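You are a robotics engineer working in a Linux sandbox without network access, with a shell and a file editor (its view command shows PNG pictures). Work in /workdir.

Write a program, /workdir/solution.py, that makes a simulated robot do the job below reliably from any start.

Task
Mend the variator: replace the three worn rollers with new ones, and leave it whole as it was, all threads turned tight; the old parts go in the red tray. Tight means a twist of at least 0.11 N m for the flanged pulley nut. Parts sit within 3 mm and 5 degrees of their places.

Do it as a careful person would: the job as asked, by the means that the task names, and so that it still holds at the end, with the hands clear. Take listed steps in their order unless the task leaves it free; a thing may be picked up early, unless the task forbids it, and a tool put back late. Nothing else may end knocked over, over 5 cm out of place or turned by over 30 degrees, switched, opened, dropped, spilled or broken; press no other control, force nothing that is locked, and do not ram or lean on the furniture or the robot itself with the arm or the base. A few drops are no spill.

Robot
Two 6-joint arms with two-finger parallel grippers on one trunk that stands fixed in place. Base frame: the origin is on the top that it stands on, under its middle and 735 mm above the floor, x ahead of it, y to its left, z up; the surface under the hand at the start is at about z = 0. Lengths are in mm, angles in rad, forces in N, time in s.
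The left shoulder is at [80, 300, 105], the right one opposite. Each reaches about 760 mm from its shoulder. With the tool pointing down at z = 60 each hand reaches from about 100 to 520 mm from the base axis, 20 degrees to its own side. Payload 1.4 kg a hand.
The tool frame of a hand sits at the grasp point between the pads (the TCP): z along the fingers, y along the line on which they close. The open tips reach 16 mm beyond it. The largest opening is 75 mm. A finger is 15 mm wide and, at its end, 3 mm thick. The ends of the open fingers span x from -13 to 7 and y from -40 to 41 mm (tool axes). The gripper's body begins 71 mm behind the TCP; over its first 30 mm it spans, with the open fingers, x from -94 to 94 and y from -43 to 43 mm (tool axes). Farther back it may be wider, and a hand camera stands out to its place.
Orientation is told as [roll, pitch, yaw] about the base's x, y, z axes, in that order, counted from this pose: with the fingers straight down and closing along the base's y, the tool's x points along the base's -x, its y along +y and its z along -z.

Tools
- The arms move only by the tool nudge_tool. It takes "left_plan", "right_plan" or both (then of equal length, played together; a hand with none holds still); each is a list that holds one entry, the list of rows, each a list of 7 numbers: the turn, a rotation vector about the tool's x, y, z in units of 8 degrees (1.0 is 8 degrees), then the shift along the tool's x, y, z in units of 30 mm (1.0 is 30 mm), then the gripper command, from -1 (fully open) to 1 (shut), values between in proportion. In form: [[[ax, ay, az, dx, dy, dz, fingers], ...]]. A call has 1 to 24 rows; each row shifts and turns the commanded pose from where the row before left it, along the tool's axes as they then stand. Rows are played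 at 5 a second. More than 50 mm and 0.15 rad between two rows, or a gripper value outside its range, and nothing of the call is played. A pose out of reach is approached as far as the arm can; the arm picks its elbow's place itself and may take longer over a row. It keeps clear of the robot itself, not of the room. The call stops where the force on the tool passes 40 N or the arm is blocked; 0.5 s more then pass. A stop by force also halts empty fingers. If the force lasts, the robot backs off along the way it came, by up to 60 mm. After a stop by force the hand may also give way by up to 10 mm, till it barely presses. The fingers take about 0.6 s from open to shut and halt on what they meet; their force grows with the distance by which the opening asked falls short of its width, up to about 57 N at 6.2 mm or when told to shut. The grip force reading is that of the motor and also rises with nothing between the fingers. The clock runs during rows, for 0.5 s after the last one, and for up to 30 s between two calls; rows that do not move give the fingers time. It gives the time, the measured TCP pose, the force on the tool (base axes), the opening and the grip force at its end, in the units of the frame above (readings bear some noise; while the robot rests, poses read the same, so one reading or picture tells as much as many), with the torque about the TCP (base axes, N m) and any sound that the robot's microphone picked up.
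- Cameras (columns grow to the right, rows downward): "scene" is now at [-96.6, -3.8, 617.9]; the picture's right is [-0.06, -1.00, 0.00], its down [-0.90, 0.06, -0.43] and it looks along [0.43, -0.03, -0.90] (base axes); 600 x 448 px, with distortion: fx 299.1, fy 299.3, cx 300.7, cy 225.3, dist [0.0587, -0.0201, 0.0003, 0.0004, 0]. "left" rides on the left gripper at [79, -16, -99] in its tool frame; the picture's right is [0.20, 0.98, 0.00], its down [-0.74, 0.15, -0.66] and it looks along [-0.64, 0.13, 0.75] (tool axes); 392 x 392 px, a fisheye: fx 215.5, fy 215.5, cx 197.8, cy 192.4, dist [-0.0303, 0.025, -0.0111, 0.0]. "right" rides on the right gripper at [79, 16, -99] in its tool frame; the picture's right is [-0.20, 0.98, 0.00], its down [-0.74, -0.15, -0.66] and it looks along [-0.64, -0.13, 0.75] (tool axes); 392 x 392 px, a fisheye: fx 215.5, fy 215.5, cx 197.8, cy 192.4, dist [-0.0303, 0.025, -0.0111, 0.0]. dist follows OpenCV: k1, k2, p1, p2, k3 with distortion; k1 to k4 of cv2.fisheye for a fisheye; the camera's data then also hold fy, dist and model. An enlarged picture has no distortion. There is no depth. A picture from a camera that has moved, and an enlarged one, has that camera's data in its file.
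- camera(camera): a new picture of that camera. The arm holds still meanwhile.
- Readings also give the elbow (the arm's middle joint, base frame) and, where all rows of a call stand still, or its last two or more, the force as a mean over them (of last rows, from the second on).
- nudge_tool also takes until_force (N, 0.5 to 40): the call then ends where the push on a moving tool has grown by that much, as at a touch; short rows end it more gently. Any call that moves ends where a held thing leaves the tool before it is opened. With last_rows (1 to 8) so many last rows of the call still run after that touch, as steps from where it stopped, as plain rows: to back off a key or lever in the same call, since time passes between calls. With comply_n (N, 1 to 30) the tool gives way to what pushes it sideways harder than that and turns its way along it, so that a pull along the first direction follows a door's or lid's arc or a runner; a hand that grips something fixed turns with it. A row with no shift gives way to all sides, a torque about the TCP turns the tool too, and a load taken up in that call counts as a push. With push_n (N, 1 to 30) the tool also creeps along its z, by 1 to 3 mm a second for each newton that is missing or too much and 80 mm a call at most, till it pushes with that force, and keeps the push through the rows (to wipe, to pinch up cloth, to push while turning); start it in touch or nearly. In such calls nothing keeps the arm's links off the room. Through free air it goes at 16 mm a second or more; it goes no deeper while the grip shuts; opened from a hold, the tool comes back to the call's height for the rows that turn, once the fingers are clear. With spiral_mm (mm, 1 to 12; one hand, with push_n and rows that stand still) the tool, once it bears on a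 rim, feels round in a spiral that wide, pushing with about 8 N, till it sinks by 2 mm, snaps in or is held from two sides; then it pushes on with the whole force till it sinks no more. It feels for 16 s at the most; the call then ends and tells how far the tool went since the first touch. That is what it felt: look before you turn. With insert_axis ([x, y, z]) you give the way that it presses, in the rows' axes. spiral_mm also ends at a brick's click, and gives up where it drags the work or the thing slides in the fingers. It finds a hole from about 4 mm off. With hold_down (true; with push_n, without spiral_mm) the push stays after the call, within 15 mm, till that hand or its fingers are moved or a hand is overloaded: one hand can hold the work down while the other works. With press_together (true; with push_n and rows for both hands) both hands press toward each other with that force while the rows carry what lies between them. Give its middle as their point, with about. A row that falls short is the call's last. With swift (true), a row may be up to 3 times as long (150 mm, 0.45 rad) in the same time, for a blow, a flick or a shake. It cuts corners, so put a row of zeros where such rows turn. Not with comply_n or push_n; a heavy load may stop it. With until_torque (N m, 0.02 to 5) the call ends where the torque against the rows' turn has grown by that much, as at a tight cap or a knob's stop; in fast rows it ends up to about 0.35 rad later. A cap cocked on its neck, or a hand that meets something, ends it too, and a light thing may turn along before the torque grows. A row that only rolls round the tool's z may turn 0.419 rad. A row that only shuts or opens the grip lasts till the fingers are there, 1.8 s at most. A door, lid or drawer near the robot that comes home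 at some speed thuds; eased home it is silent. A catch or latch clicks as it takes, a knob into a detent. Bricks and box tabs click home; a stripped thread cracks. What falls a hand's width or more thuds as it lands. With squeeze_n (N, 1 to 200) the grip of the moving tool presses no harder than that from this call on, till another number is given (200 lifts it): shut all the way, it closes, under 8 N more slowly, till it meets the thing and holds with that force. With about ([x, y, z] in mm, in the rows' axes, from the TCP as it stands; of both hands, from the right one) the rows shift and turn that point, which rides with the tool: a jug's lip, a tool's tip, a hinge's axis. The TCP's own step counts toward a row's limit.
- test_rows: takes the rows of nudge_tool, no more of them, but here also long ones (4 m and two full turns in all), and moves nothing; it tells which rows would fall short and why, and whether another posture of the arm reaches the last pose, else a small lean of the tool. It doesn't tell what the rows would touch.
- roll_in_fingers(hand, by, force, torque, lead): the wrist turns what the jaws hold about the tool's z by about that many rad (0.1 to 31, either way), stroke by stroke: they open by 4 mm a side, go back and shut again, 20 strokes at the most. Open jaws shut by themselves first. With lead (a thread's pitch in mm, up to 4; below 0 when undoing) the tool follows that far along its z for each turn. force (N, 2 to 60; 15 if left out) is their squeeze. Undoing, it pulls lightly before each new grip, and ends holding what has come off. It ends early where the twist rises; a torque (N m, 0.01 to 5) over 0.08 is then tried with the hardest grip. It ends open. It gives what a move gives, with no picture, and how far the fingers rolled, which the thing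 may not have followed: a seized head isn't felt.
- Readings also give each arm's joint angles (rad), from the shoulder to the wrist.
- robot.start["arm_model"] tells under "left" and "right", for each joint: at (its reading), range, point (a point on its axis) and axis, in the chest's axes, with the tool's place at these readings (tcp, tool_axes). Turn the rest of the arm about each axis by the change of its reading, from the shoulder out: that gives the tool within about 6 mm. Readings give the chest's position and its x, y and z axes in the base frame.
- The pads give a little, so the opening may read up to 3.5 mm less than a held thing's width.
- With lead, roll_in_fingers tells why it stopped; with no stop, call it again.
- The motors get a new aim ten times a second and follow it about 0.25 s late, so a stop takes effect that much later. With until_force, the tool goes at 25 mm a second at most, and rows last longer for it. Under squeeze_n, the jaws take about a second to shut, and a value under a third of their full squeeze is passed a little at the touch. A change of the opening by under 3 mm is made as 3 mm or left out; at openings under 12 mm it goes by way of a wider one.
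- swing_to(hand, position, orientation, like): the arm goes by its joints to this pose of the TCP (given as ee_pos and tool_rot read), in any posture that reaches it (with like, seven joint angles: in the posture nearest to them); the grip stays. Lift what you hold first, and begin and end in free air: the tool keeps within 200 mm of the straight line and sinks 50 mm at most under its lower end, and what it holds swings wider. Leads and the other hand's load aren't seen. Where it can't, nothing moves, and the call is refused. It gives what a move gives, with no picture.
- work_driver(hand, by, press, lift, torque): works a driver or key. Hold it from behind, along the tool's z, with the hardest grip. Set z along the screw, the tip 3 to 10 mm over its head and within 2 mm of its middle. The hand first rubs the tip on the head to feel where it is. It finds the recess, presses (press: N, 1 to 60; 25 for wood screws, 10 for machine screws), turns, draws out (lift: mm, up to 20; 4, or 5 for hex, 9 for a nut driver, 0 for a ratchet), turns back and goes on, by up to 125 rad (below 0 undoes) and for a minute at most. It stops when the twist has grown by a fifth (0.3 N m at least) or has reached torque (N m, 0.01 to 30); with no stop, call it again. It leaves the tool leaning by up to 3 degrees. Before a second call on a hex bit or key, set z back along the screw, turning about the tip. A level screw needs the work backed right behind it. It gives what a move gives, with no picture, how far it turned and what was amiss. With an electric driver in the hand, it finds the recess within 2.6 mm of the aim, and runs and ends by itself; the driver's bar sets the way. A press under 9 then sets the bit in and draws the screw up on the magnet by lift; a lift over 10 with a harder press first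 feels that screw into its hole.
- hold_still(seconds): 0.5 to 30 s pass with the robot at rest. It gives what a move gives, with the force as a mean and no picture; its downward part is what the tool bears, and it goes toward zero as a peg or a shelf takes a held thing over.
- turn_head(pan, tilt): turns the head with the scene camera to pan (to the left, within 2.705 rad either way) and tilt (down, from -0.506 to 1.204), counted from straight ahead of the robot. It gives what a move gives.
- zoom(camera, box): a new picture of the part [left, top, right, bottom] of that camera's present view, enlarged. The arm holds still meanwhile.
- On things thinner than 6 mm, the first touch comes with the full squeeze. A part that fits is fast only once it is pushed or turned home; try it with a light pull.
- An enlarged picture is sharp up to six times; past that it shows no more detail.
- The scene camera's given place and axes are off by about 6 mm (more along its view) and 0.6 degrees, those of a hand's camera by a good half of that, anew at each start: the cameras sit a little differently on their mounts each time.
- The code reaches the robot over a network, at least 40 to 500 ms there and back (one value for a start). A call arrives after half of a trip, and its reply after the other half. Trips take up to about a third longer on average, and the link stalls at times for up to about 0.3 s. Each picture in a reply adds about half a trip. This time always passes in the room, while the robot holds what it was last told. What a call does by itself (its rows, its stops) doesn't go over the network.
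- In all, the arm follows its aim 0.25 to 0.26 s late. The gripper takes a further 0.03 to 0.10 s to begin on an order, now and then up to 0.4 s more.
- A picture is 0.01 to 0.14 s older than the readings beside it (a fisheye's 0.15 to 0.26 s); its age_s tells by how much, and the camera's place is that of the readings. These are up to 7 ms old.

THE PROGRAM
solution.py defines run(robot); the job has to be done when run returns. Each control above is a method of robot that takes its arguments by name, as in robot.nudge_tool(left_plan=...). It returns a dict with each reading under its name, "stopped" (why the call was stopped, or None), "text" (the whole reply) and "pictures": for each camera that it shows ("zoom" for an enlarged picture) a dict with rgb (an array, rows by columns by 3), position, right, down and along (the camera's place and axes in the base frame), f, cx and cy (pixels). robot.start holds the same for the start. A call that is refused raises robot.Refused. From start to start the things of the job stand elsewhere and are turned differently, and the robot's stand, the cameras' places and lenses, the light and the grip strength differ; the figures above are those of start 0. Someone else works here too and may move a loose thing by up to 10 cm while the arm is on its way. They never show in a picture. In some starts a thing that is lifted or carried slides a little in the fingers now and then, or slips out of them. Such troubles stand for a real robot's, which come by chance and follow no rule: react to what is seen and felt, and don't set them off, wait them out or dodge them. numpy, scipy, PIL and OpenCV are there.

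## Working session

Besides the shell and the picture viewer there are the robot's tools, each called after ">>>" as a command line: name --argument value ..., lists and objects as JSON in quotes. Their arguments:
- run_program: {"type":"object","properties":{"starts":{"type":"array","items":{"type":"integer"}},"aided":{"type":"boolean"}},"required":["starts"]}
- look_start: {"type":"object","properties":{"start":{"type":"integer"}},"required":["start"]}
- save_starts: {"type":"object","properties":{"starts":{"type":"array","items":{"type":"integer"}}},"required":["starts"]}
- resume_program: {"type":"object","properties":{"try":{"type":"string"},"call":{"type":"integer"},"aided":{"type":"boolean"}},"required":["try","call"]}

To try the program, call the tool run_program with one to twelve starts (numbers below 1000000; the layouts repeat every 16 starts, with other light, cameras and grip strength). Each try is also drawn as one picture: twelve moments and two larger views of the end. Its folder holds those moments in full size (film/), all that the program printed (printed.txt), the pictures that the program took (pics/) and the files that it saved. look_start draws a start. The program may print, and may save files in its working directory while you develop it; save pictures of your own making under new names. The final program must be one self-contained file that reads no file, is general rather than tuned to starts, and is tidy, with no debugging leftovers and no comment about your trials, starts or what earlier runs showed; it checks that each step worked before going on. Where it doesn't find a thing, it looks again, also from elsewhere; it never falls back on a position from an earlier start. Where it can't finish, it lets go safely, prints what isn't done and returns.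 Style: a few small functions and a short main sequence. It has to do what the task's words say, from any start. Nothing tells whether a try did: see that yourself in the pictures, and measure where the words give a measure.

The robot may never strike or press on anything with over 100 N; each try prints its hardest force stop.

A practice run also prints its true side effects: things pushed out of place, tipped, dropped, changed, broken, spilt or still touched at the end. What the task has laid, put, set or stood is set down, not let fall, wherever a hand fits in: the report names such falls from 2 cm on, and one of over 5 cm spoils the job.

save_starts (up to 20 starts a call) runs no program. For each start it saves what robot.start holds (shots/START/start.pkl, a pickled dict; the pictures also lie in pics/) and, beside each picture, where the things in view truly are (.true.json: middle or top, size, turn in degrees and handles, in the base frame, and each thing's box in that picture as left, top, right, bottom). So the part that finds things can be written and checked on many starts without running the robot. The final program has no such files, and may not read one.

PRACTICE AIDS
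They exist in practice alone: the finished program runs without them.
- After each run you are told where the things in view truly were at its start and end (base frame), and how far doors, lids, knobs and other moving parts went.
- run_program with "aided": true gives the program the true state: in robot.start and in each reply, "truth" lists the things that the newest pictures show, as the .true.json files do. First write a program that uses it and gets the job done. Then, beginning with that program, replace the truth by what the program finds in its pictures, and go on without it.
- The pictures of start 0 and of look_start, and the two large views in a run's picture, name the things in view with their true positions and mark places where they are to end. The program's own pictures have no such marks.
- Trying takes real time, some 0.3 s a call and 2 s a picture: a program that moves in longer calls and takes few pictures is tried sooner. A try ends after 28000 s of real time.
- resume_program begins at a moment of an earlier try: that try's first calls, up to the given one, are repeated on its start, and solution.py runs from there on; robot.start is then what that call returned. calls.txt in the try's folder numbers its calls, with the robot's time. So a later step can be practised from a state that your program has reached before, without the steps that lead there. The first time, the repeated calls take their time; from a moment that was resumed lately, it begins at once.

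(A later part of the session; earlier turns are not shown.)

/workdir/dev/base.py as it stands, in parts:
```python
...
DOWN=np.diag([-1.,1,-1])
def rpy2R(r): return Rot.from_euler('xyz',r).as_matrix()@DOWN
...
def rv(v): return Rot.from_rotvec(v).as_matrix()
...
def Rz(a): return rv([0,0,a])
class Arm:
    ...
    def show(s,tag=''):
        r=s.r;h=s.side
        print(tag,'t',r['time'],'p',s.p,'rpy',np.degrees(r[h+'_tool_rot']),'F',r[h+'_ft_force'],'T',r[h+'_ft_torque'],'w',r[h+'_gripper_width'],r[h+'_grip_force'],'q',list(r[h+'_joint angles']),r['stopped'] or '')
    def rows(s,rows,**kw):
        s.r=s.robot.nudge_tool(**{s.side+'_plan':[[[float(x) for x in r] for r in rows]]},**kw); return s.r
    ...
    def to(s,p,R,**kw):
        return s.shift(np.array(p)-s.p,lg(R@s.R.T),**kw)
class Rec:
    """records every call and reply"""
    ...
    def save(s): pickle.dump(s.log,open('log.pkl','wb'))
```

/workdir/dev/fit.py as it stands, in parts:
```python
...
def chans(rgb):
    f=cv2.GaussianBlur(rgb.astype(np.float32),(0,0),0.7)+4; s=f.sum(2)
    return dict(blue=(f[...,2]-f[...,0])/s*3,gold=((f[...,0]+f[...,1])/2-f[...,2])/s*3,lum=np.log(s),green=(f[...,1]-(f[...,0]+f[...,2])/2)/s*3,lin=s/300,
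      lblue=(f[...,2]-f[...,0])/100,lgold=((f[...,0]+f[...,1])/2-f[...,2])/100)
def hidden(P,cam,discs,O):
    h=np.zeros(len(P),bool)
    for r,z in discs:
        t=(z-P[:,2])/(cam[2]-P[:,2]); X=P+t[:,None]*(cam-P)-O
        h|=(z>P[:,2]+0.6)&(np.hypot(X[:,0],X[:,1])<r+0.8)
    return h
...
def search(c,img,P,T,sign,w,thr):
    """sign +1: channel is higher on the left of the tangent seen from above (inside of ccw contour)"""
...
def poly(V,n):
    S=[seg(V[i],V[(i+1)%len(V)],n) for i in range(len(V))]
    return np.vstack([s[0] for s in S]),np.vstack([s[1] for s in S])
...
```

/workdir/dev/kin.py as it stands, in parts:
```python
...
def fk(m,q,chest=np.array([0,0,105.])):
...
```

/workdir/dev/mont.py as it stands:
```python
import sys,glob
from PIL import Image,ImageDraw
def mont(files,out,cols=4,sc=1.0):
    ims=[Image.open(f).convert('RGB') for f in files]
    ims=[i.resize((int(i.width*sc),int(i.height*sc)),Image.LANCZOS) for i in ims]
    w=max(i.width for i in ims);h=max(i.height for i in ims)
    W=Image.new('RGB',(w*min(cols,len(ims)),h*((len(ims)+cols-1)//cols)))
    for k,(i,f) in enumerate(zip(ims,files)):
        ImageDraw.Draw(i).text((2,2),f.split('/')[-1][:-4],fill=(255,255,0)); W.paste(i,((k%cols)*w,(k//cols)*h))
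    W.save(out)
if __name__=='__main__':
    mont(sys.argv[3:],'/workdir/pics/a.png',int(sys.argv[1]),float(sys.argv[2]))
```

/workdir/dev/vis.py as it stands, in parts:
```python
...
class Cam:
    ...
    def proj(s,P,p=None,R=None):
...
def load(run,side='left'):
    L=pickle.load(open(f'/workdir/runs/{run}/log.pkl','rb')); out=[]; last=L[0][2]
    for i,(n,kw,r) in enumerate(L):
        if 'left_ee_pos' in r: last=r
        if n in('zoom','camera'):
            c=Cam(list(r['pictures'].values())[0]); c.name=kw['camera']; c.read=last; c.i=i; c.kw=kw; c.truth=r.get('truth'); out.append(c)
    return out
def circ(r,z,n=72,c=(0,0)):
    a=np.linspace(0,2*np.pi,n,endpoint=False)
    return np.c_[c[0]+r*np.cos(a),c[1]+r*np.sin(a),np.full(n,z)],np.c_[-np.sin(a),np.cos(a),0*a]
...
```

View /workdir/pics/a.png

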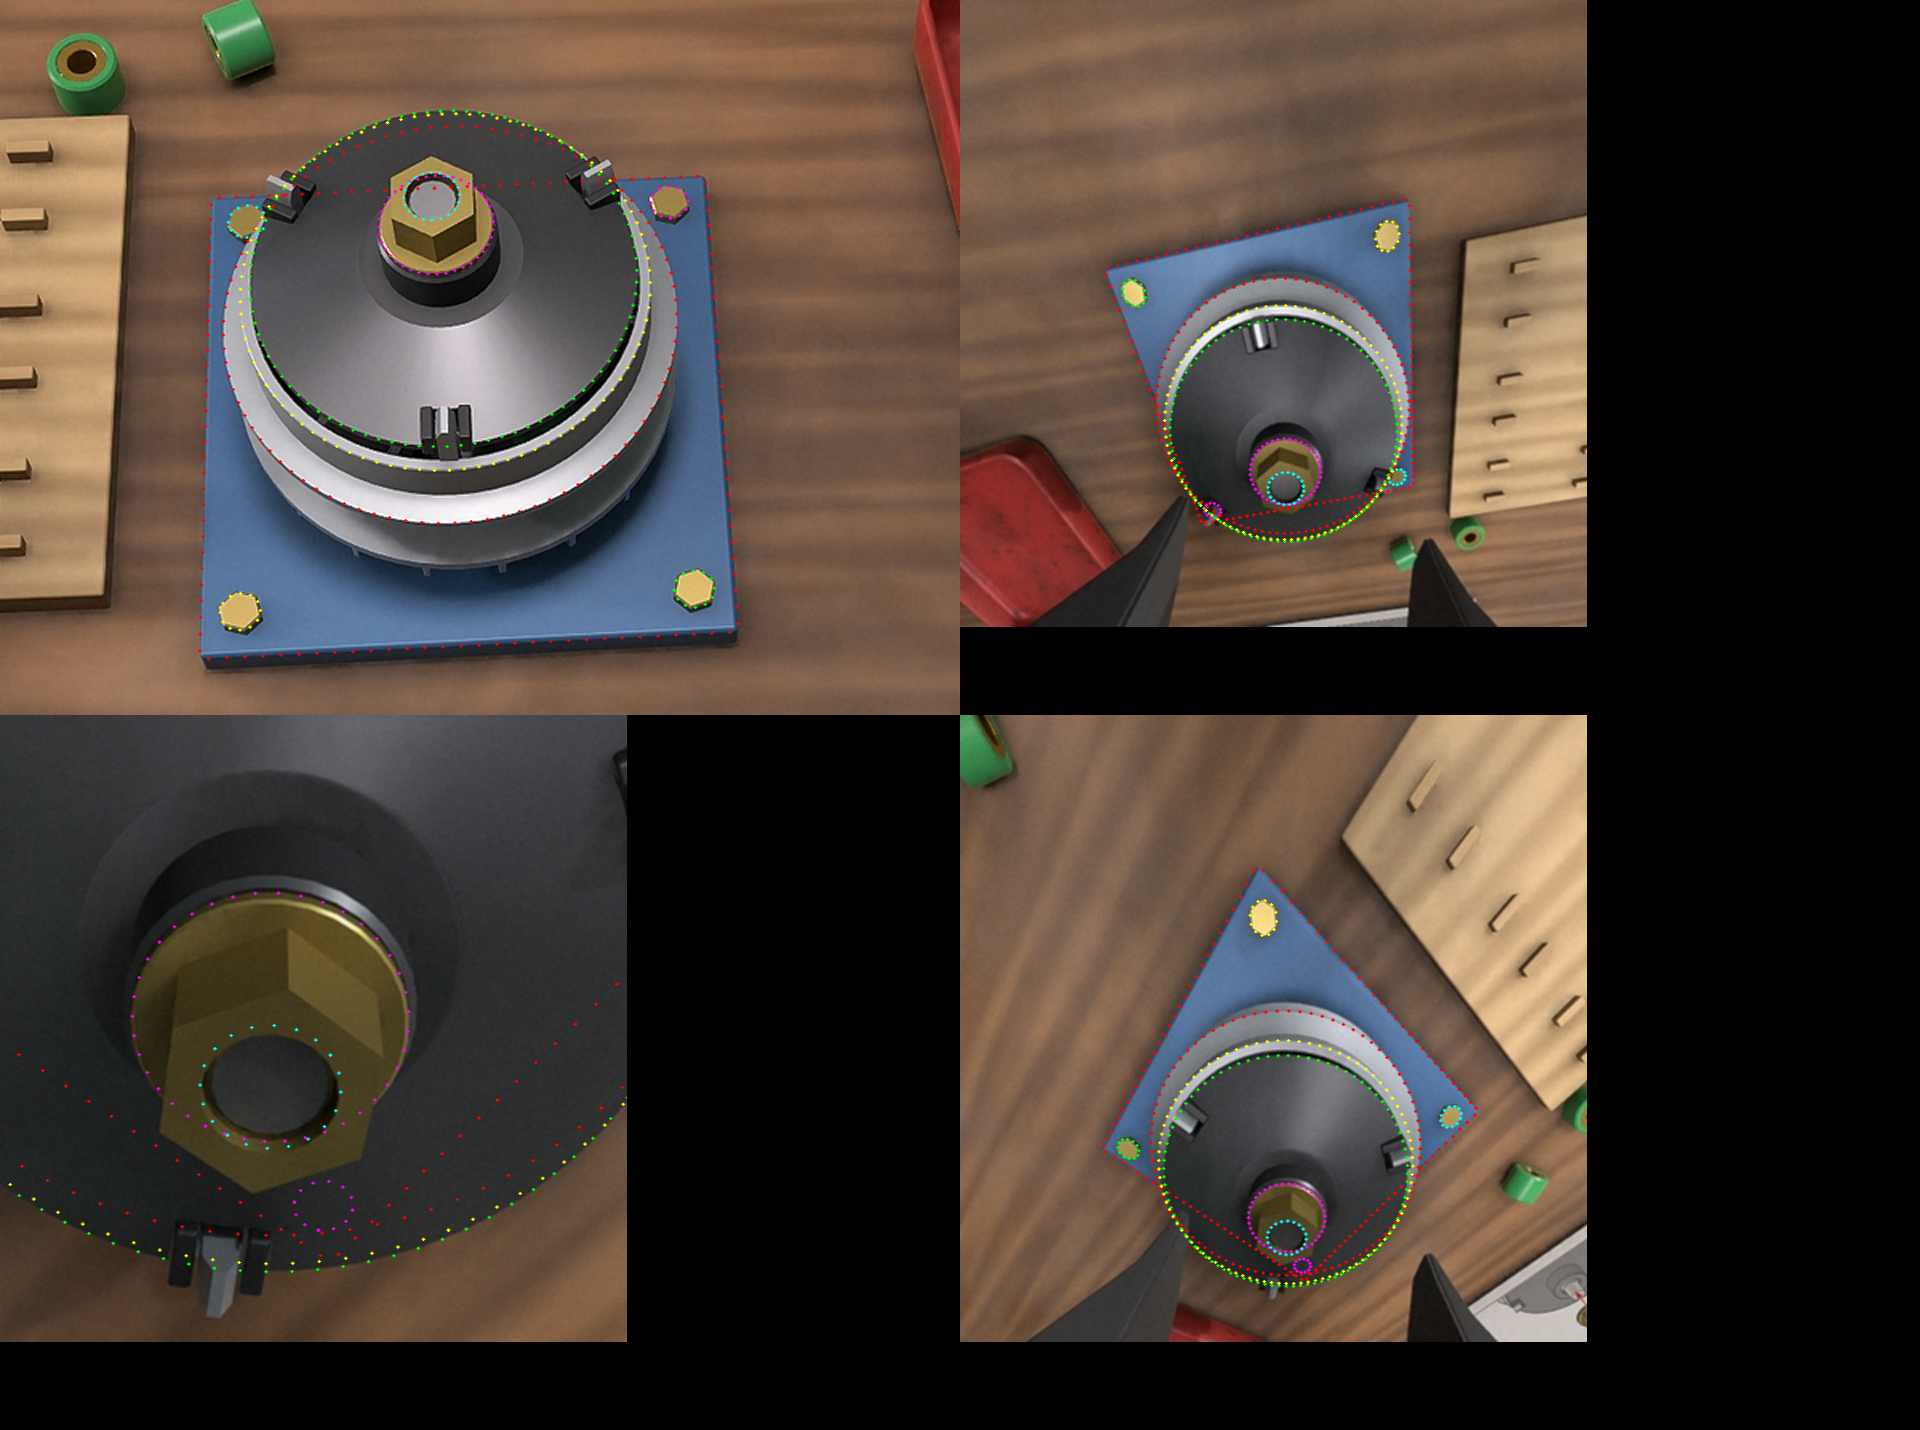

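```bash
cd /workdir
cat > solution.py <<'E'
import sys,os; sys.path.insert(0,'/workdir/dev')
from base import *
def run(robot):
    robot=Rec(robot)
    O=np.array([t['centre'] for t in robot.start['truth'] if t['name']=='sliding sheave'][0]); O[2]=0
    rng=np.random.default_rng(1)
    for side,sg in(('left',1),('right',-1)):
        a=Arm(robot,side); a.r=robot.log[-1][2] if 'time' in robot.log[-1][2] else robot.start
        home=a.p
        a.to([260,250*sg,160],DOWN); 
        for g in [-1,-0.3,1]:
            a.grip=g; a.rows([[0]*6+[g]]*3)
            robot.zoom(camera=side,box=[120,100,276,256])
        a.grip=-1
        y0=np.arctan2(O[1]-300*sg,O[0]-60)
        a.to(O+[0,0,160],Rz(y0)@DOWN)
        for k in range(22):
            d=np.r_[rng.uniform(-35,35,2),rng.uniform(145,160)]
            R=rv(np.r_[rng.uniform(-.1,.1,2),0])@Rz(y0+rng.uniform(-1.5,1.5))@DOWN
            if k%4==3: 
                d=np.r_[-110*np.cos(y0+rng.uniform(-1,1)),-110*np.sin(y0+rng.uniform(-1,1)),150]; R=Rz(y0+rng.uniform(-.5,.5))@rv([0,-.3,0])@DOWN
            a.to(O+d,R,rest=1); a.show(k)
            robot.camera(camera=side)
            if k<3: robot.zoom(camera=side,box=[100,30,290,220])
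        a.to(O+[0,0,160],Rz(y0)@DOWN)
        a.to([260,250*sg,160],DOWN)
        if side=='left':
            a.to([200,150,160],Rz(-1.57)@DOWN)
            a.to([200,150,160],rv([0,0.6,0])@Rz(-1.57)@DOWN); a.show('side')
            from vis import Cam
            u=Cam(robot.start['pictures']['scene']).proj(a.p+[0,0,20])[0]
            robot.zoom(camera='scene',box=[int(u[0]-50),int(u[1]-38),int(u[0]+50),int(u[1]+38)])
            a.to([200,150,160],rv([0,-0.9,0])@Rz(-1.57)@DOWN); a.show('side')
            u=Cam(robot.start['pictures']['scene']).proj(a.p+[-15,0,10])[0]
            robot.zoom(camera='scene',box=[int(u[0]-50),int(u[1]-38),int(u[0]+50),int(u[1]+38)])
            a.to([200,150,160],Rz(-1.57)@DOWN)
            a.to([260,250*sg,160],DOWN)
        a.to(home,DOWN)
    robot.save()
E
```

```text
(no output)
```

>>> run_program --starts '[0,2]' --aided true

```text
start 0: the program ran to its end; ended at 167 s after 124 calls; force stops 0; side effects: none; picture: runs/006_start0/film.png
truly, at the start (base frame, mm): finned sheave middle [225.0, 30.0, 33.0], turned -90.0 degrees; sliding sheave middle [225.0, 30.0, 67.0], turned -90.0 degrees; green roller middle [348.0, 93.0, 10.0], turned -156.0 degrees; green roller middle [339.0, 137.0, 8.0], turned 68.0 degrees; green roller middle [65.0, 63.0, 10.0], turned 146.0 degrees; dark ramp plate middle [224.0, 30.0, 89.0], turned -90.0 degrees; flanged pulley nut middle [225.0, 30.0, 108.0], turned -90.0 degrees; red tray top [290.0, -164.0, 4.0], turned -83.0 degrees; new spark plug middle [310.0, 310.0, 39.0], turned -90.0 degrees; red plug boot middle [312.0, 360.0, 40.0], turned 0.0 degrees; tall head nut middle [320.0, 410.0, 32.0], turned -90.0 degrees; thick head washer middle [235.0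, 310.0, 27.0], turned -90.0 degrees; tall head nut middle [275.0, 410.0, 32.0], turned -90.0 degrees; thick head washer middle [235.0, 360.0, 27.0], turned -90.0 degrees; tall head nut middle [320.0, 460.0, 32.0], turned -90.0 degrees; wooden peg board middle [250.0, 385.0, 15.0], turned -90.0 degrees
truly, at the end (base frame, mm): finned sheave middle [225.0, 30.0, 33.0], turned -90.0 degrees; sliding sheave middle [225.0, 30.0, 67.0], turned -90.0 degrees; green roller middle [348.0, 93.0, 10.0], turned -156.0 degrees; green roller middle [339.0, 137.0, 8.0], turned 68.0 degrees; green roller middle [65.0, 63.0, 10.0], turned 146.0 degrees; dark ramp plate middle [224.0, 30.0, 89.0], turned -90.0 degrees; flanged pulley nut middle [225.0, 30.0, 108.0], turned -90.0 degrees; red tray top [290.0, -164.0, 4.0], turned -83.0 degrees; new spark plug middle [310.0, 310.0, 39.0], turned -90.0 degrees; red plug boot middle [312.0, 360.0, 40.0], turned 0.0 degrees; tall head nut middle [320.0, 410.0, 32.0], turned -90.0 degrees; tall head nut middle [275.0, 410.0, 32.0], turned -90.0 degrees; thick head washer middle [235.0, 310.0, 27.0], turned -90.0 degrees; thick head washer middle [235.0, 360.0, 27.0], turned -90.0 degrees; red tray middle [290.0, -164.0, 14.0], turned -83.0 degrees; wooden peg board middle [250.0, 385.0, 15.0], turned -90.0 degrees
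0.04] w 75.1 0.0 q [1.014, 0.538, 0.0, 1.009, 1.527, 1.545, -0.037] 
7 t 119.9 p [122.5 -27.3 148.8] rpy [  0.4  -16.79  67.72] F [1.2, 2.6, 1.4] T [-0.04, 0.04, 0.03] w 75.1 0.0 q [1.344, -0.07, 0.0, 1.789, 1.133, 1.611, 0.157] 
8 t 122.1 p [210.7  43.1 156. ] rpy [ 2.41 -5.21 79.41] F [-2.6, -2.9, -1.6] T [0.01, -0.06, -0.08] w 75.1 0.0 q [1.157, 0.539, 0.0, 1.002, 1.524, 1.508, -0.229] 
9 t 123.5 p [210.8  43.4 155.9] rpy [ 2.41 -5.1  79.53] F [-1.5, -3.0, -0.5] T [0.02, -0.08, -0.01] w 75.1 0.0 q [1.157, 0.541, 0.0, 0.998, 1.524, 1.51, -0.23] 
10 t 124.9 p [211.2  42.4 154.4] rpy [ 2.29 -4.58 79.81] F [-1.4, -2.8, -1.6] T [0.01, 0.0, -0.05] w 75.1 0.0 q [1.157, 0.545, 0.0, 0.998, 1.529, 1.513, -0.236] 
11 t 127.6 p [222.1 -36.  147.4] rpy [ -0.23 -16.27  43.2 ] F [1.1, 1.3, 2.2] T [0.0, 0.02, 0.04] w 75.1 0.1 q [1.025, 0.054, 0.0, 1.67, 1.143, 1.649, 0.262] 
12 t 132.0 p [194.5   4.5 148.3] rpy [ -1.43  -0.06 141.12] F [-0.5, -2.0, -1.1] T [0.03, 0.02, -0.04] w 75.1 0.1 q [1.281, 0.271, 0.0, 1.424, 1.422, 1.578, -1.182] 
13 t 135.6 p [209.9  15.6 149.5] rpy [  0.23   0.   102.22] F [-1.0, -1.5, -1.3] T [0.01, -0.03, 0.03] w 75.1 0.0 q [1.196, 0.464, 0.0, 1.152, 1.527, 1.569, -0.588] 
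14 t 139.4 p [196.9  22.7 142.5] rpy [-0.11 -1.6  22.98] F [1.3, 1.7, 1.6] T [0.0, 0.02, 0.03] w 75.1 0.1 q [1.098, 0.426, 0.0, 1.232, 1.463, 1.592, 0.698] 
15 t 141.8 p [163.3 -79.4 151.6] rpy [  0.   -17.53  43.03] F [0.9, 1.1, 1.5] T [0.0, 0.06, 0.0] w 75.1 0.1 q [1.145, -0.208, 0.0, 1.895, 1.173, 1.686, 0.379] 
16 t 144.0 p [215.9  -6.1 146.9] rpy [-3.21  0.97 57.07] F [-4.2, -5.2, -3.2] T [-0.01, -0.01, -0.04] w 75.1 0.0 q [1.096, 0.443, 0.0, 1.199, 1.522, 1.623, 0.099] 
17 t 147.4 p [250.9  18.8 141.5] rpy [ 2.98 -3.72 -5.56] F [1.3, 2.0, -0.2] T [0.0, -0.02, 0.04] w 75.1 0.1 q [0.942, 0.405, 0.0, 1.262, 1.396, 1.599, 1.037] 
18 t 149.5 p [255.2  29.4 147.9] rpy [ 0.69 -2.92 10.89] F [-4.1, -5.0, -3.1] T [0.08, -0.04, -0.07] w 75.1 0.0 q [0.967, 0.548, 0.0, 1.025, 1.524, 1.599, 0.775] 
19 t 152.3 p [121.  -64.2 149.5] rpy [  0.11 -16.39  40.11] F [1.5, 1.6, 1.3] T [0.02, 0.04, -0.02] w 75.1 0.0 q [1.328, -0.183, 0.0, 1.88, 1.21, 1.737, 0.609] 
20 t 156.6 p [233.   37.2 148.7] rpy [ -0.92  -4.18 134.93] F [-1.7, -2.4, -1.0] T [0.06, -0.05, 0.0] w 75.1 0.0 q [1.176, 0.459, 0.0, 1.154, 1.487, 1.51, -1.175] 
21 t 158.6 p [235.5  39.7 145. ] rpy [ -0.4    2.81 140.49] F [-1.7, -3.3, -1.0] T [0.05, 0.03, -0.03] w 75.1 0.0 q [1.223, 0.508, 0.0, 1.115, 1.529, 1.62, -1.229]

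start 2: the program ran to its end; ended at 180 s after 124 calls; force stops 0; side effects: none; picture: runs/006_start2/film.png
truly, at the start (base frame, mm): finned sheave middle [275.0, -20.0, 33.0], turned -90.0 degrees; sliding sheave middle [275.0, -20.0, 67.0], turned -90.0 degrees; green roller middle [358.0, 122.0, 20.0], turned -140.0 degrees; green roller middle [121.0, 27.0, 10.0], turned -85.0 degrees; green roller middle [422.0, 55.0, 10.0], turned -131.0 degrees; dark ramp plate middle [274.0, -20.0, 89.0], turned -90.0 degrees; flanged pulley nut middle [275.0, -20.0, 108.0], turned -90.0 degrees; red tray top [245.0, -203.0, 4.0], turned -118.0 degrees; red plug boot middle [362.0, 310.0, 40.0], turned 0.0 degrees; new spark plug middle [360.0, 260.0, 39.0], turned -90.0 degrees; tall head nut middle [370.0, 360.0, 32.0], turned -90.0 degrees; tall head nut middle [325.0, 360.0, 32.0], turned -90.0 degrees; thick head washer middle [285.0, 310.0, 27.0], turned -90.0 degrees; tall head nut middle [370.0, 410.0, 32.0], turned -90.0 degrees; thick head washer middle [285.0, 260.0, 27.0], turned -90.0 degrees; wooden peg board middle [300.0, 335.0, 15.0], turned -90.0 degrees
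truly, at the end (base frame, mm): finned sheave middle [275.0, -20.0, 33.0], turned -90.0 degrees; sliding sheave middle [275.0, -20.0, 67.0], turned -90.0 degrees; green roller middle [358.0, 122.0, 20.0], turned -140.0 degrees; green roller middle [121.0, 27.0, 10.0], turned -85.0 degrees; green roller middle [422.0, 55.0, 10.0], turned -131.0 degrees; dark ramp plate middle [274.0, -20.0, 89.0], turned -90.0 degrees; flanged pulley nut middle [275.0, -20.0, 108.0], turned -90.0 degrees; red tray top [245.0, -203.0, 4.0], turned -118.0 degrees; red plug boot middle [362.0, 310.0, 40.0], turned 0.0 degrees; new spark plug middle [360.0, 260.0, 39.0], turned -90.0 degrees; tall head nut middle [370.0, 360.0, 32.0], turned -90.0 degrees; tall head nut middle [325.0, 360.0, 32.0], turned -90.0 degrees; tall head nut middle [370.0, 410.0, 32.0], turned -90.0 degrees; thick head washer middle [285.0, 310.0, 27.0], turned -90.0 degrees; thick head washer middle [285.0, 260.0, 27.0], turned -90.0 degrees; wooden peg board middle [300.0, 335.0, 15.0], turned -90.0 degrees
0.05] w 74.5 0.0 q [0.822, 0.504, 0.0, 1.058, 1.529, 1.529, -0.145] 
7 t 126.9 p [168.3 -59.4 148.7] rpy [  0.4  -16.5   56.38] F [1.9, 2.3, 1.3] T [-0.04, 0.07, 0.07] w 74.5 0.0 q [1.147, -0.126, 0.0, 1.84, 1.143, 1.609, 0.155] 
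8 t 129.6 p [262.5  -1.7 155.4] rpy [ 3.38 -3.84 69.9 ] F [-3.8, -5.8, -4.3] T [0.03, -0.03, 0.01] w 74.5 0.1 q [0.97, 0.501, 0.0, 1.065, 1.525, 1.497, -0.25] 
9 t 131.3 p [263.   -1.3 155.7] rpy [ 3.38 -3.9  69.9 ] F [-2.7, -2.8, -1.4] T [0.01, -0.01, 0.0] w 74.5 0.0 q [0.97, 0.501, 0.0, 1.063, 1.525, 1.497, -0.25] 
10 t 133.1 p [266.6  -4.5 152.4] rpy [ 2.18 -2.69 71.62] F [-2.3, -2.6, -1.0] T [-0.01, 0.01, -0.04] w 74.5 0.0 q [0.97, 0.511, 0.0, 1.063, 1.534, 1.52, -0.279] 
11 t 136.2 p [253.  -69.3 148. ] rpy [ -0.4  -16.21  32.31] F [0.5, 1.4, 1.5] T [-0.01, 0.03, 0.01] w 74.5 0.0 q [0.881, 0.024, 0.0, 1.698, 1.152, 1.665, 0.307] 
12 t 140.9 p [244.  -43.5 150.8] rpy [ -1.78  -0.4  129.89] F [0.3, -0.2, 0.0] T [0.01, 0.01, -0.06] w 74.5 0.0 q [1.08, 0.195, 0.0, 1.508, 1.407, 1.576, -1.187] 
13 t 145.2 p [263.  -30.4 150.8] rpy [ 0.69  0.29 81.3 ] F [-1.9, -2.4, -0.9] T [-0.01, 0.01, 0.05] w 74.5 0.0 q [0.977, 0.435, 0.0, 1.192, 1.525, 1.562, -0.442] 
14 t 149.1 p [248.  -28.4 142.4] rpy [ 0.11 -1.89 12.2 ] F [2.3, 2.5, 0.5] T [0.01, 0.02, -0.01] w 74.5 0.1 q [0.892, 0.335, 0.0, 1.358, 1.421, 1.592, 0.679] 
15 t 151.8 p [ 195.6 -125.2  150.5] rpy [  0.17 -17.3   31.57] F [1.5, 0.5, 1.9] T [0.01, 0.05, 0.0] w 74.5 0.1 q [0.922, -0.293, 0.0, 1.963, 1.189, 1.676, 0.354] 
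16 t 154.5 p [266.5 -53.6 148.4] rpy [-3.38  0.69 46.41] F [-2.2, -2.6, -2.0] T [0.02, -0.04, -0.02] w 74.5 0.1 q [0.892, 0.389, 0.0, 1.271, 1.501, 1.63, 0.082] 
17 t 158.3 p [300.6 -30.2 142.7] rpy [  3.9   -3.21 -17.02] F [2.0, 2.9, 1.2] T [0.01, 0.04, 0.0] w 74.5 0.0 q [0.744, 0.351, 0.0, 1.333, 1.37, 1.585, 1.038] 
18 t 160.8 p [307.  -16.9 148.9] rpy [ 0.4  -2.92  5.67] F [-2.6, -2.6, -1.9] T [0.02, -0.03, -0.03] w 74.5 0.1 q [0.791, 0.527, 0.0, 1.052, 1.518, 1.597, 0.689] 
19 t 163.9 p [ 165.7 -105.2  149.8] rpy [ -0.4  -15.99  29.74] F [2.0, 2.0, 1.4] T [-0.03, 0.08, -0.03] w 74.5 0.0 q [1.087, -0.26, 0.0, 1.939, 1.23, 1.726, 0.552] 
20 t 168.4 p [283.1 -10.4 149.1] rpy [ -0.29  -4.93 124.22] F [-1.8, -2.3, -2.2] T [-0.02, -0.02, -0.02] w 74.5 0.0 q [0.99, 0.407, 0.0, 1.225, 1.473, 1.494, -1.176] 
21 t 170.7 p [289.   -7.3 148.8] rpy [ -0.57   6.93 131.78] F [-1.4, -2.4, -0.6] T [0.0, 0.01, 0.0] w 74.5 0.0 q [1.07, 0.471, 0.0, 1.169, 1.531, 1.688, -1.229]
```

```bash
cd /workdir/dev; cat > loc.py <<'E'
from fit import *
def variator_edges(stage):
    E=[(poly([[-70,-70,8],[70,-70,8],[70,70,8],[-70,70,8]],30),'lblue',1,'base')]
    for sx in(-1,1):
        for sy in(-1,1): E.append((circ(5.2,12.4,12,(sx*59,sy*59)),'lblue',-1,'bolt'))
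    E.append((circ(57.5,57.3,90),'lin',1,'sheave'))
    E.append((circ(50.85,73.25,90),'lin',1,'cup'))
    D=[(57.5,57.3),(57.5,38),(50.85,73.25)]
    if stage>=1: D+=[(47.5,79.4)]
    if stage>=2:
        E.append((circ(13.6,102.4,40),'lgold',1,'flange')); D+=[(11,115),(11,108)]
    return E,D
def refine(c,O,stage,ws,prior=(20,0.1),verbose=False):
    E,D=variator_edges(stage); p0,R0=c.p.copy(),c.R.copy()
    for w in ws:
        Ps,Us,Ns,nm=[],[],[],[]
        for (P,T),ch,sg,name in E:
            if w>6 and name not in('base',): continue
            P=P+O
            if name=='base':
                out=np.einsum('ij,ij->i',np.c_[T[:,1],-T[:,0],0*T[:,0]],c.p-P)>0
                P=P.copy(); P[out,2]=0
            U,n,ok=search(c,c.ch[ch],P,T,sg,w,0.03); ok&=~hidden(P,c.p,D,O)
            if name=='base' and w<4: ok&=~out
            Ps.append(P[ok]);Us.append(U[ok]);Ns.append(n[ok]); nm+=[name]*ok.sum()
        P,U,N=map(np.vstack,(Ps,Us,Ns))
        f=lambda x:np.r_[((c.proj(P,c.p+x[:3],rv(x[3:]/200)@c.R)-U)*N).sum(1),(c.p+x[:3]-p0)/prior[0],(lg(c.R@R0.T)+x[3:]/200)/prior[1]]
        s=least_squares(f,np.zeros(6),loss='cauchy',f_scale=max(0.3,w/6),max_nfev=12)
        c.p=c.p+s.x[:3]; c.R=rv(s.x[3:]/200)@c.R
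    r=s.fun[:-6]; nm=np.array(nm)
    c.cov=np.linalg.inv(s.jac.T@s.jac)*0.3**2
    return int((abs(r)<0.5).sum()),len(r),{k:round(float(np.median(r[nm==k])),2) for k in set(nm.tolist())}
def coarse(c,O,stage):
    E,D=variator_edges(stage)
    g=np.arange(-66,67,6.); P=np.array([[x,y,8] for x in g for y in g])+O; P=P[~hidden(P,c.p,D,O)]
    Q=np.vstack([poly([[-a,-a,4],[a,-a,4],[a,a,4],[-a,a,4]],15)[0] for a in (78,)]+[circ(45,60,40)[0]])+O
    b=cv2.GaussianBlur((c.ch['blue']>0.45).astype(np.float32),(0,0),2)
    def sc(R):
        u=c.proj(P,None,R);v=c.proj(Q,None,R)
        return map_coordinates(b,[u[:,1],u[:,0]],order=0).mean()-map_coordinates(b,[v[:,1],v[:,0]],order=0).mean()
    a=np.radians(np.arange(-9,9.1,1.)); z=(O-c.p)/np.linalg.norm(O-c.p); e1=np.cross(z,c.R[:,1]); e1/=np.linalg.norm(e1); e2=np.cross(z,e1)
    best=max(((sc(rv(i*e1+j*e2)@c.R),i,j) for i in a for j in a))
    c.R=rv(best[1]*e1+best[2]*e2)@c.R
    return best[0]
E
cat > t3.py <<'E'
from loc import *
out={}
for run,O in(('006_start0',[225,30,0]),('006_start2',[275,-20,0])):
    O=np.array(O,float); C=load(run); L=[]
    for c in C:
        if c.name=='scene' or c.kw.get('box')==[120,100,276,256]: continue
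        c.ch=chans(c.rgb); s=coarse(c,O,2)
        r=refine(c,O,2,[14,10,7,5,3,2,2])
        if run[-1]=='0' and c.name=='left' or r[0]<150: print(c.i,c.name,c.model,round(s,2),r[:2],c.p-c.p0,np.degrees(lg(c.R@c.R0.T)),np.sqrt(np.diag(c.cov))[:3])
        c.n=r[0]; del c.ch; L.append(c)
    out[run]=L
pickle.dump(out,open('/tmp/t3.pkl','wb'))
E
time python3 t3.py
```

```text
10 left fisheye 0.71 (149, 175) [12.93 -0.49  3.24] [ 2.33  0.01 -4.06] [0.27 0.33 0.2 ]
11 left None 0.78 (175, 201) [13.   -0.2   2.86] [ 2.3   0.15 -4.18] [0.16 0.17 0.11]
13 left fisheye 0.66 (201, 229) [10.43  3.76  1.11] [ 2.1  -0.7  -4.43] [0.21 0.25 0.16]
14 left None 0.76 (204, 218) [10.18  3.75  1.16] [ 2.1  -0.62 -4.46] [0.12 0.13 0.08]
16 left fisheye 0.7 (154, 182) [12.56  0.42  3.33] [ 2.66 -0.37 -4.12] [0.26 0.34 0.22]
17 left None 0.78 (165, 189) [12.33  0.62  3.03] [ 2.64 -0.27 -4.11] [0.16 0.18 0.12]
19 left fisheye 0.77 (134, 167) [12.55  3.51  2.6 ] [ 3.61 -1.66 -3.49] [0.63 0.63 0.55]
21 left fisheye 0.69 (163, 183) [10.06  5.84  0.95] [ 2.7  -0.15 -4.41] [0.39 0.3  0.23]
23 left fisheye 0.67 (154, 181) [10.59  1.08  2.3 ] [ 2.39 -0.7  -4.31] [0.26 0.32 0.18]
25 left fisheye 0.74 (155, 173) [ 6.63  8.31 -0.99] [ 2.57  0.4  -4.2 ] [0.44 0.35 0.23]
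27 left fisheye 0.76 (117, 153) [10.94  6.27  4.42] [ 3.8  -0.95 -3.78] [0.81 0.86 0.71]
29 left fisheye 0.68 (166, 192) [11.91  2.26  1.25] [ 2.   -0.61 -4.52] [0.34 0.3  0.25]
31 left fisheye 0.67 (202, 228) [12.73  1.71  1.24] [ 1.96 -0.63 -4.28] [0.25 0.26 0.19]
33 left fisheye 0.68 (183, 220) [12.43  2.27  2.14] [ 2.16 -0.03 -4.45] [0.27 0.29 0.21]
35 left fisheye 0.76 (129, 171) [13.16  5.35  1.66] [ 3.54 -1.32 -3.64] [0.47 0.62 0.48]
37 left fisheye 0.77 (153, 176) [5.75 7.52 0.06] [ 2.82  0.47 -4.39] [0.42 0.36 0.22]
39 left fisheye 0.69 (208, 225) [12.96  0.81  2.16] [ 2.26 -0.56 -4.15] [0.24 0.26 0.19]
41 left fisheye 0.68 (206, 231) [12.13  0.29  1.56] [ 2.12 -0.99 -4.34] [0.22 0.23 0.17]
43 left fisheye 0.81 (127, 169) [11.88 -5.17  8.06] [ 4.43 -1.13 -3.95] [0.59 0.81 0.69]
45 left fisheye 0.56 (212, 235) [ 5.4   7.68 -1.14] [ 2.53 -0.27 -4.35] [0.17 0.19 0.13]
47 left fisheye 0.56 (216, 248) [12.07  1.99  1.42] [ 1.97 -0.61 -4.1 ] [0.19 0.2  0.15]
49 left fisheye 0.72 (148, 177) [12.04 -1.69  3.28] [ 2.46 -0.42 -4.15] [0.29 0.43 0.22]
51 left fisheye 0.75 (128, 168) [11.55  4.95  1.93] [ 3.9  -1.34 -3.44] [0.61 0.63 0.52]
53 left fisheye 0.66 (189, 214) [ 8.83 -7.05  2.57] [ 1.55 -0.43 -4.4 ] [0.28 0.31 0.22]
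55 left fisheye 0.62 (210, 240) [11.89 -2.12  2.  ] [ 1.5  -0.73 -4.5 ] [0.2  0.22 0.16]
84 right fisheye 0.81 (119, 158) [3.99 3.46 0.53] [-3.05 -1.59 -0.45] [0.71 0.66 0.58]
92 right fisheye 0.82 (131, 172) [ 3.3   4.27 -1.41] [-2.9  -2.04 -0.75] [0.58 0.58 0.47]
100 right fisheye 0.84 (101, 127) [ 3.02  5.28 -1.93] [-3.2  -1.39 -0.46] [0.45 0.43 0.37]
107 right fisheye 0.81 (132, 157) [ 4.51  3.85 -6.97] [-2.79 -1.8   0.2 ] [0.36 0.31 0.23]
109 right fisheye 0.82 (120, 158) [ 5.34  4.2  -1.4 ] [-2.98 -1.53 -0.65] [0.6  0.56 0.5 ]
117 right fisheye 0.81 (126, 156) [ 6.36  4.6  -2.47] [-2.87 -1.94 -0.65] [0.77 0.88 0.64]
10 left fisheye 0.77 (114, 149) [1.24 0.53 0.49] [ 1.26 -1.52 -1.64] [0.53 0.58 0.41]
11 left None 0.84 (122, 156) [ 0.67 -0.49  0.27] [ 1.4  -1.46 -1.53] [0.28 0.28 0.25]
13 left fisheye 0.75 (149, 185) [1.27 0.04 0.55] [ 1.47 -1.68 -1.56] [0.33 0.43 0.27]
19 left fisheye 0.79 (141, 176) [ 1.68 -1.41  0.71] [ 1.89 -1.91 -0.96] [0.55 0.68 0.53]
21 left fisheye 0.77 (147, 173) [-0.48  0.36 -1.45] [ 1.36 -1.49 -1.83] [0.42 0.32 0.26]
25 left fisheye 0.78 (146, 170) [-4.06  0.18 -2.92] [ 1.21 -1.12 -1.86] [0.45 0.34 0.28]
27 left fisheye 0.77 (119, 157) [-0.51 -0.49  2.26] [ 2.04 -1.64 -0.96] [0.71 0.86 0.64]
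29 left fisheye 0.77 (141, 177) [ 1.89 -1.55 -0.52] [ 1.36 -1.57 -1.86] [0.39 0.35 0.23]
31 left fisheye 0.76 (146, 180) [ 2.27 -1.19 -0.4 ] [ 1.35 -1.65 -1.78] [0.39 0.34 0.24]
33 left fisheye 0.78 (147, 184) [ 2.02 -1.47 -0.42] [ 1.29 -1.63 -1.83] [0.36 0.33 0.23]
35 left fisheye 0.8 (133, 159) [ 0.73 -0.59 -0.96] [ 1.77 -1.94 -1.06] [0.48 0.57 0.51]
39 left fisheye 0.8 (147, 168) [-1.17  0.83 -2.03] [ 1.33 -1.25 -1.56] [0.34 0.32 0.22]
43 left fisheye 0.83 (109, 146) [ 3.1  -6.25  5.43] [ 2.97 -1.92 -1.29] [0.7  0.54 0.51]
51 left fisheye 0.78 (127, 162) [ 0.32 -0.97 -0.65] [ 1.86 -1.77 -0.89] [0.62 0.69 0.53]
84 right fisheye 0.77 (122, 154) [4.58 2.44 0.91] [-2.21  0.77 -3.67] [0.68 0.71 0.58]
86 right fisheye 0.63 (51, 97) [14.82 35.82 -3.94] [-9.97  1.59 -2.9 ] [0.69 0.73 0.34]
92 right fisheye 0.8 (140, 165) [ 4.23  1.18 -0.16] [-2.21  0.38 -3.64] [0.49 0.6  0.43]
100 right fisheye 0.8 (106, 130) [ 4.18  4.25 -1.46] [-2.15  0.38 -3.52] [0.39 0.39 0.31]
107 right fisheye 0.79 (134, 154) [ 7.77  2.8  -4.59] [-2.72 -0.05 -3.08] [0.43 0.32 0.23]
109 right fisheye 0.8 (120, 147) [ 6.14  3.13 -1.28] [-1.98  0.47 -3.85] [0.66 0.63 0.57]
111 right fisheye 0.7 (130, 148) [ 3.14  4.77 -2.06] [-2.5  -0.62 -3.24] [0.34 0.33 0.25]
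117 right fisheye 0.78 (130, 151) [ 6.77  3.17 -1.83] [-2.11 -0.12 -3.95] [0.65 0.74 0.6 ]
real	0m12.153s
user	0m11.584s
sys	0m0.447s
```

```bash
cd /workdir/dev; cat > t4.py <<'E'
from loc import *
from kin import fk
out=pickle.load(open('/tmp/t3.pkl','rb'))
idx=[0,1,3,4,5,6]
for run,L in out.items():
  st=pickle.load(open(f'/workdir/runs/{run}/log.pkl','rb'))[0][2]
  for side in('left','right'):
    m=st['arm_model'][side]; C=[c for c in L if c.name==side and c.n>100]
    # consistency of model with readings
    e=[np.r_[fk(m,c.read[side+'_joint angles'])[0]-c.read[side+'_ee_pos']] for c in C]
    M=[(rpy2R(c.read[side+'_tool_rot']).T@(c.p0-c.read[side+'_ee_pos']),rpy2R(c.read[side+'_tool_rot']).T@c.R0) for c in C]
    t=np.mean([x[0] for x in M],0); Rm=Rot.from_matrix([x[1] for x in M]).mean().as_matrix()
    print(run,side,'fk err',np.abs(e).max(0),'mount',t,np.std([x[0] for x in M],0))
    def tau(q):
        p,R,pts=fk(m,q); 
        ms=[(1.2,(pts[1]+pts[3])/2,1),(1.0,(pts[3]+pts[4])/2,3),(0.4,pts[5],4),(0.4,pts[6],5),(0.6,p+R@[-44,0,-90],6)]
        T=np.zeros(7)
        for j in idx:
            q2=np.array(q,float); q2[j]+=1e-4; p2,R2,pts2=fk(m,q2)
            ms2=[(pts2[1]+pts2[3])/2,(pts2[3]+pts2[4])/2,pts2[5],pts2[6],p2+R2@[-44,0,-90]]
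            T[j]=sum(-a[0]*9.81*(b[2]-a[1][2])/1e3/1e-4 for a,b in zip(ms,ms2))
        return T[idx]
    TT=np.array([tau(c.read[side+'_joint angles']) for c in C])
    for mode in (0,1,2):
        def res(x,raw=False):
            r=[]
            for c,T in zip(C,TT):
                q=np.array(c.read[side+'_joint angles']); p1,R1,_=fk(m,q)
                q2=q.copy(); q2[idx]+=np.radians(x[:6]+(x[12:18]*(T-TT.mean(0)) if mode>=1 else 0)); p2,R2,_=fk(m,q2)
                p=np.array(c.read[side+'_ee_pos'])+p2-p1; R=R2@R1.T@rpy2R(c.read[side+'_tool_rot'])
                pc=p+R@(t+x[6:9]); Rc=R@rv(np.radians(x[9:12]))@Rm
                if mode==2: Q=rv(np.radians(x[21:24])); O=np.array([250,0,80]); pc=Q@(pc-O)+O+x[18:21]; Rc=Q@Rc
                tip=Rm.T@(np.array([0,0,16])-t)
                r.append(np.r_[pc+Rc@tip-c.p-c.R@tip,np.degrees(lg(Rc@c.R.T))*2])
            if raw: return np.array(r)
            return np.r_[np.ravel(r)/0.4,x[:6]/3,x[6:9]/3,x[9:12]/0.4,x[12:18]/1,x[18:21]/3,x[21:]/1]
        s=least_squares(res,np.zeros(24),loss='soft_l1'); r=res(s.x,True)
        print(' ',mode,'dq',s.x[:6],'cam',s.x[6:12],'flex',s.x[12:18] if mode else '',s.x[18:] if mode==2 else '','rms',r.std(0)*[1,1,1,.5,.5,.5])
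E
time python3 t4.py; cd ..; python3 dev/mont.py 2 1 $(python3 -c "
import glob
from PIL import Image
print(*[f for f in sorted(glob.glob('runs/006_start0/pics/*zoom.png')) if Image.open(f).width>400])")
```

```text
006_start0 left fk err [0.72 0.59 0.53] mount [ 79.29 -17.34 -98.97] [0.47 0.31 0.15]
  0 dq [-0.12  0.78 -0.18  0.79  1.   -4.4 ] cam [-4.29  0.77 -2.77 -0.5   0.43  0.03] flex   rms [0.9  1.14 0.67 0.48 0.19 0.17]
  1 dq [-0.03  1.23 -1.89  2.22  1.17 -4.31] cam [-3.5   0.77  2.67 -0.32  0.33  0.03] flex [ 0.   -0.08  0.55  0.88 -0.23  0.  ]  rms [0.73 1.03 0.5  0.29 0.16 0.17]
  2 dq [-0.29  0.51 -1.38  2.24  0.51 -4.06] cam [-2.82  0.53  3.39 -0.46  0.13  0.03] flex [-0.   -0.05 -0.    1.06  0.54 -0.  ] [ 2.   -1.81 -1.25  0.6  -0.28 -0.49] rms [0.63 0.8  0.38 0.35 0.13 0.19]
006_start0 right fk err [0.61 0.53 0.41] mount [ 78.94  16.19 -99.04] [0.23 0.16 0.19]
  0 dq [0.26 1.05 0.54 0.1  3.01 0.29] cam [-3.72  2.87 -4.15 -0.1   0.04 -0.09] flex   rms [1.07 0.59 0.68 0.21 0.2  0.13]
  1 dq [ 0.3   1.52 -0.99  1.34  3.05  0.33] cam [-3.09  2.69 -0.2  -0.16 -0.07 -0.08] flex [-0.   -0.07  0.35  0.66 -0.62 -0.  ]  rms [0.87 0.67 0.61 0.11 0.13 0.13]
  2 dq [ 0.05  0.41 -0.69  1.67  2.25  0.76] cam [-3.12  2.26  5.3  -0.06 -0.11 -0.07] flex [-0.   -0.01  0.1   0.98  0.36 -0.  ] [ 2.33  1.77  0.44 -0.82 -0.41  0.66] rms [0.56 0.5  0.37 0.09 0.09 0.14]
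006_start2 left fk err [0.56 0.53 0.41] mount [ 79.94 -16.22 -99.09] [0.22 0.52 0.2 ]
  0 dq [ 1.03  0.61 -0.44 -0.2   1.86 -0.78] cam [ 0.5   1.87 -2.45 -0.28  0.32 -0.04] flex   rms [0.82 0.79 0.61 0.41 0.15 0.18]
  1 dq [ 1.05  0.9  -1.62  0.83  1.87 -0.77] cam [ 0.67  1.72  0.99 -0.28  0.23 -0.04] flex [ 0.   -0.03  0.31  0.63  1.16  0.  ]  rms [0.85 0.78 0.62 0.29 0.15 0.18]
  2 dq [ 0.46  0.67 -1.38  0.33  1.06 -1.65] cam [ 0.57  2.06  1.86 -0.11  0.38 -0.04] flex [ 0.    0.02  0.35  0.98 -0.19  0.  ] [-1.44  0.85  1.04  0.77 -0.63  0.38] rms [0.62 0.69 0.31 0.22 0.1  0.2 ]
006_start2 right fk err [0.49 0.54 0.66] mount [ 79.12  16.2  -99.11] [0.24 0.3  0.17]
  0 dq [-0.63  0.6   0.56  0.67  1.77  2.66] cam [-4.18  0.45 -1.44  0.14  0.05  0.01] flex   rms [1.14 1.25 0.4  0.13 0.24 0.15]
  1 dq [-0.61  0.98 -0.68  1.65  1.81  2.69] cam [-3.49  0.27  1.87  0.06 -0.03  0.02] flex [-0.   -0.04  0.41  0.57 -1.69  0.  ]  rms [1.02 1.08 0.38 0.18 0.16 0.15]
  2 dq [-0.56 -0.05  0.78  0.75  1.54  3.83] cam [-3.28 -0.39  3.07  0.18 -0.12  0.05] flex [ 0.   -0.03 -0.22  0.95 -0.06  0.  ] [ 1.26 -0.27  1.18 -0.58  0.24  1.12] rms [0.64 0.6  0.26 0.08 0.1  0.16]
real	0m39.127s
user	0m38.965s
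sys	0m0.086s
```

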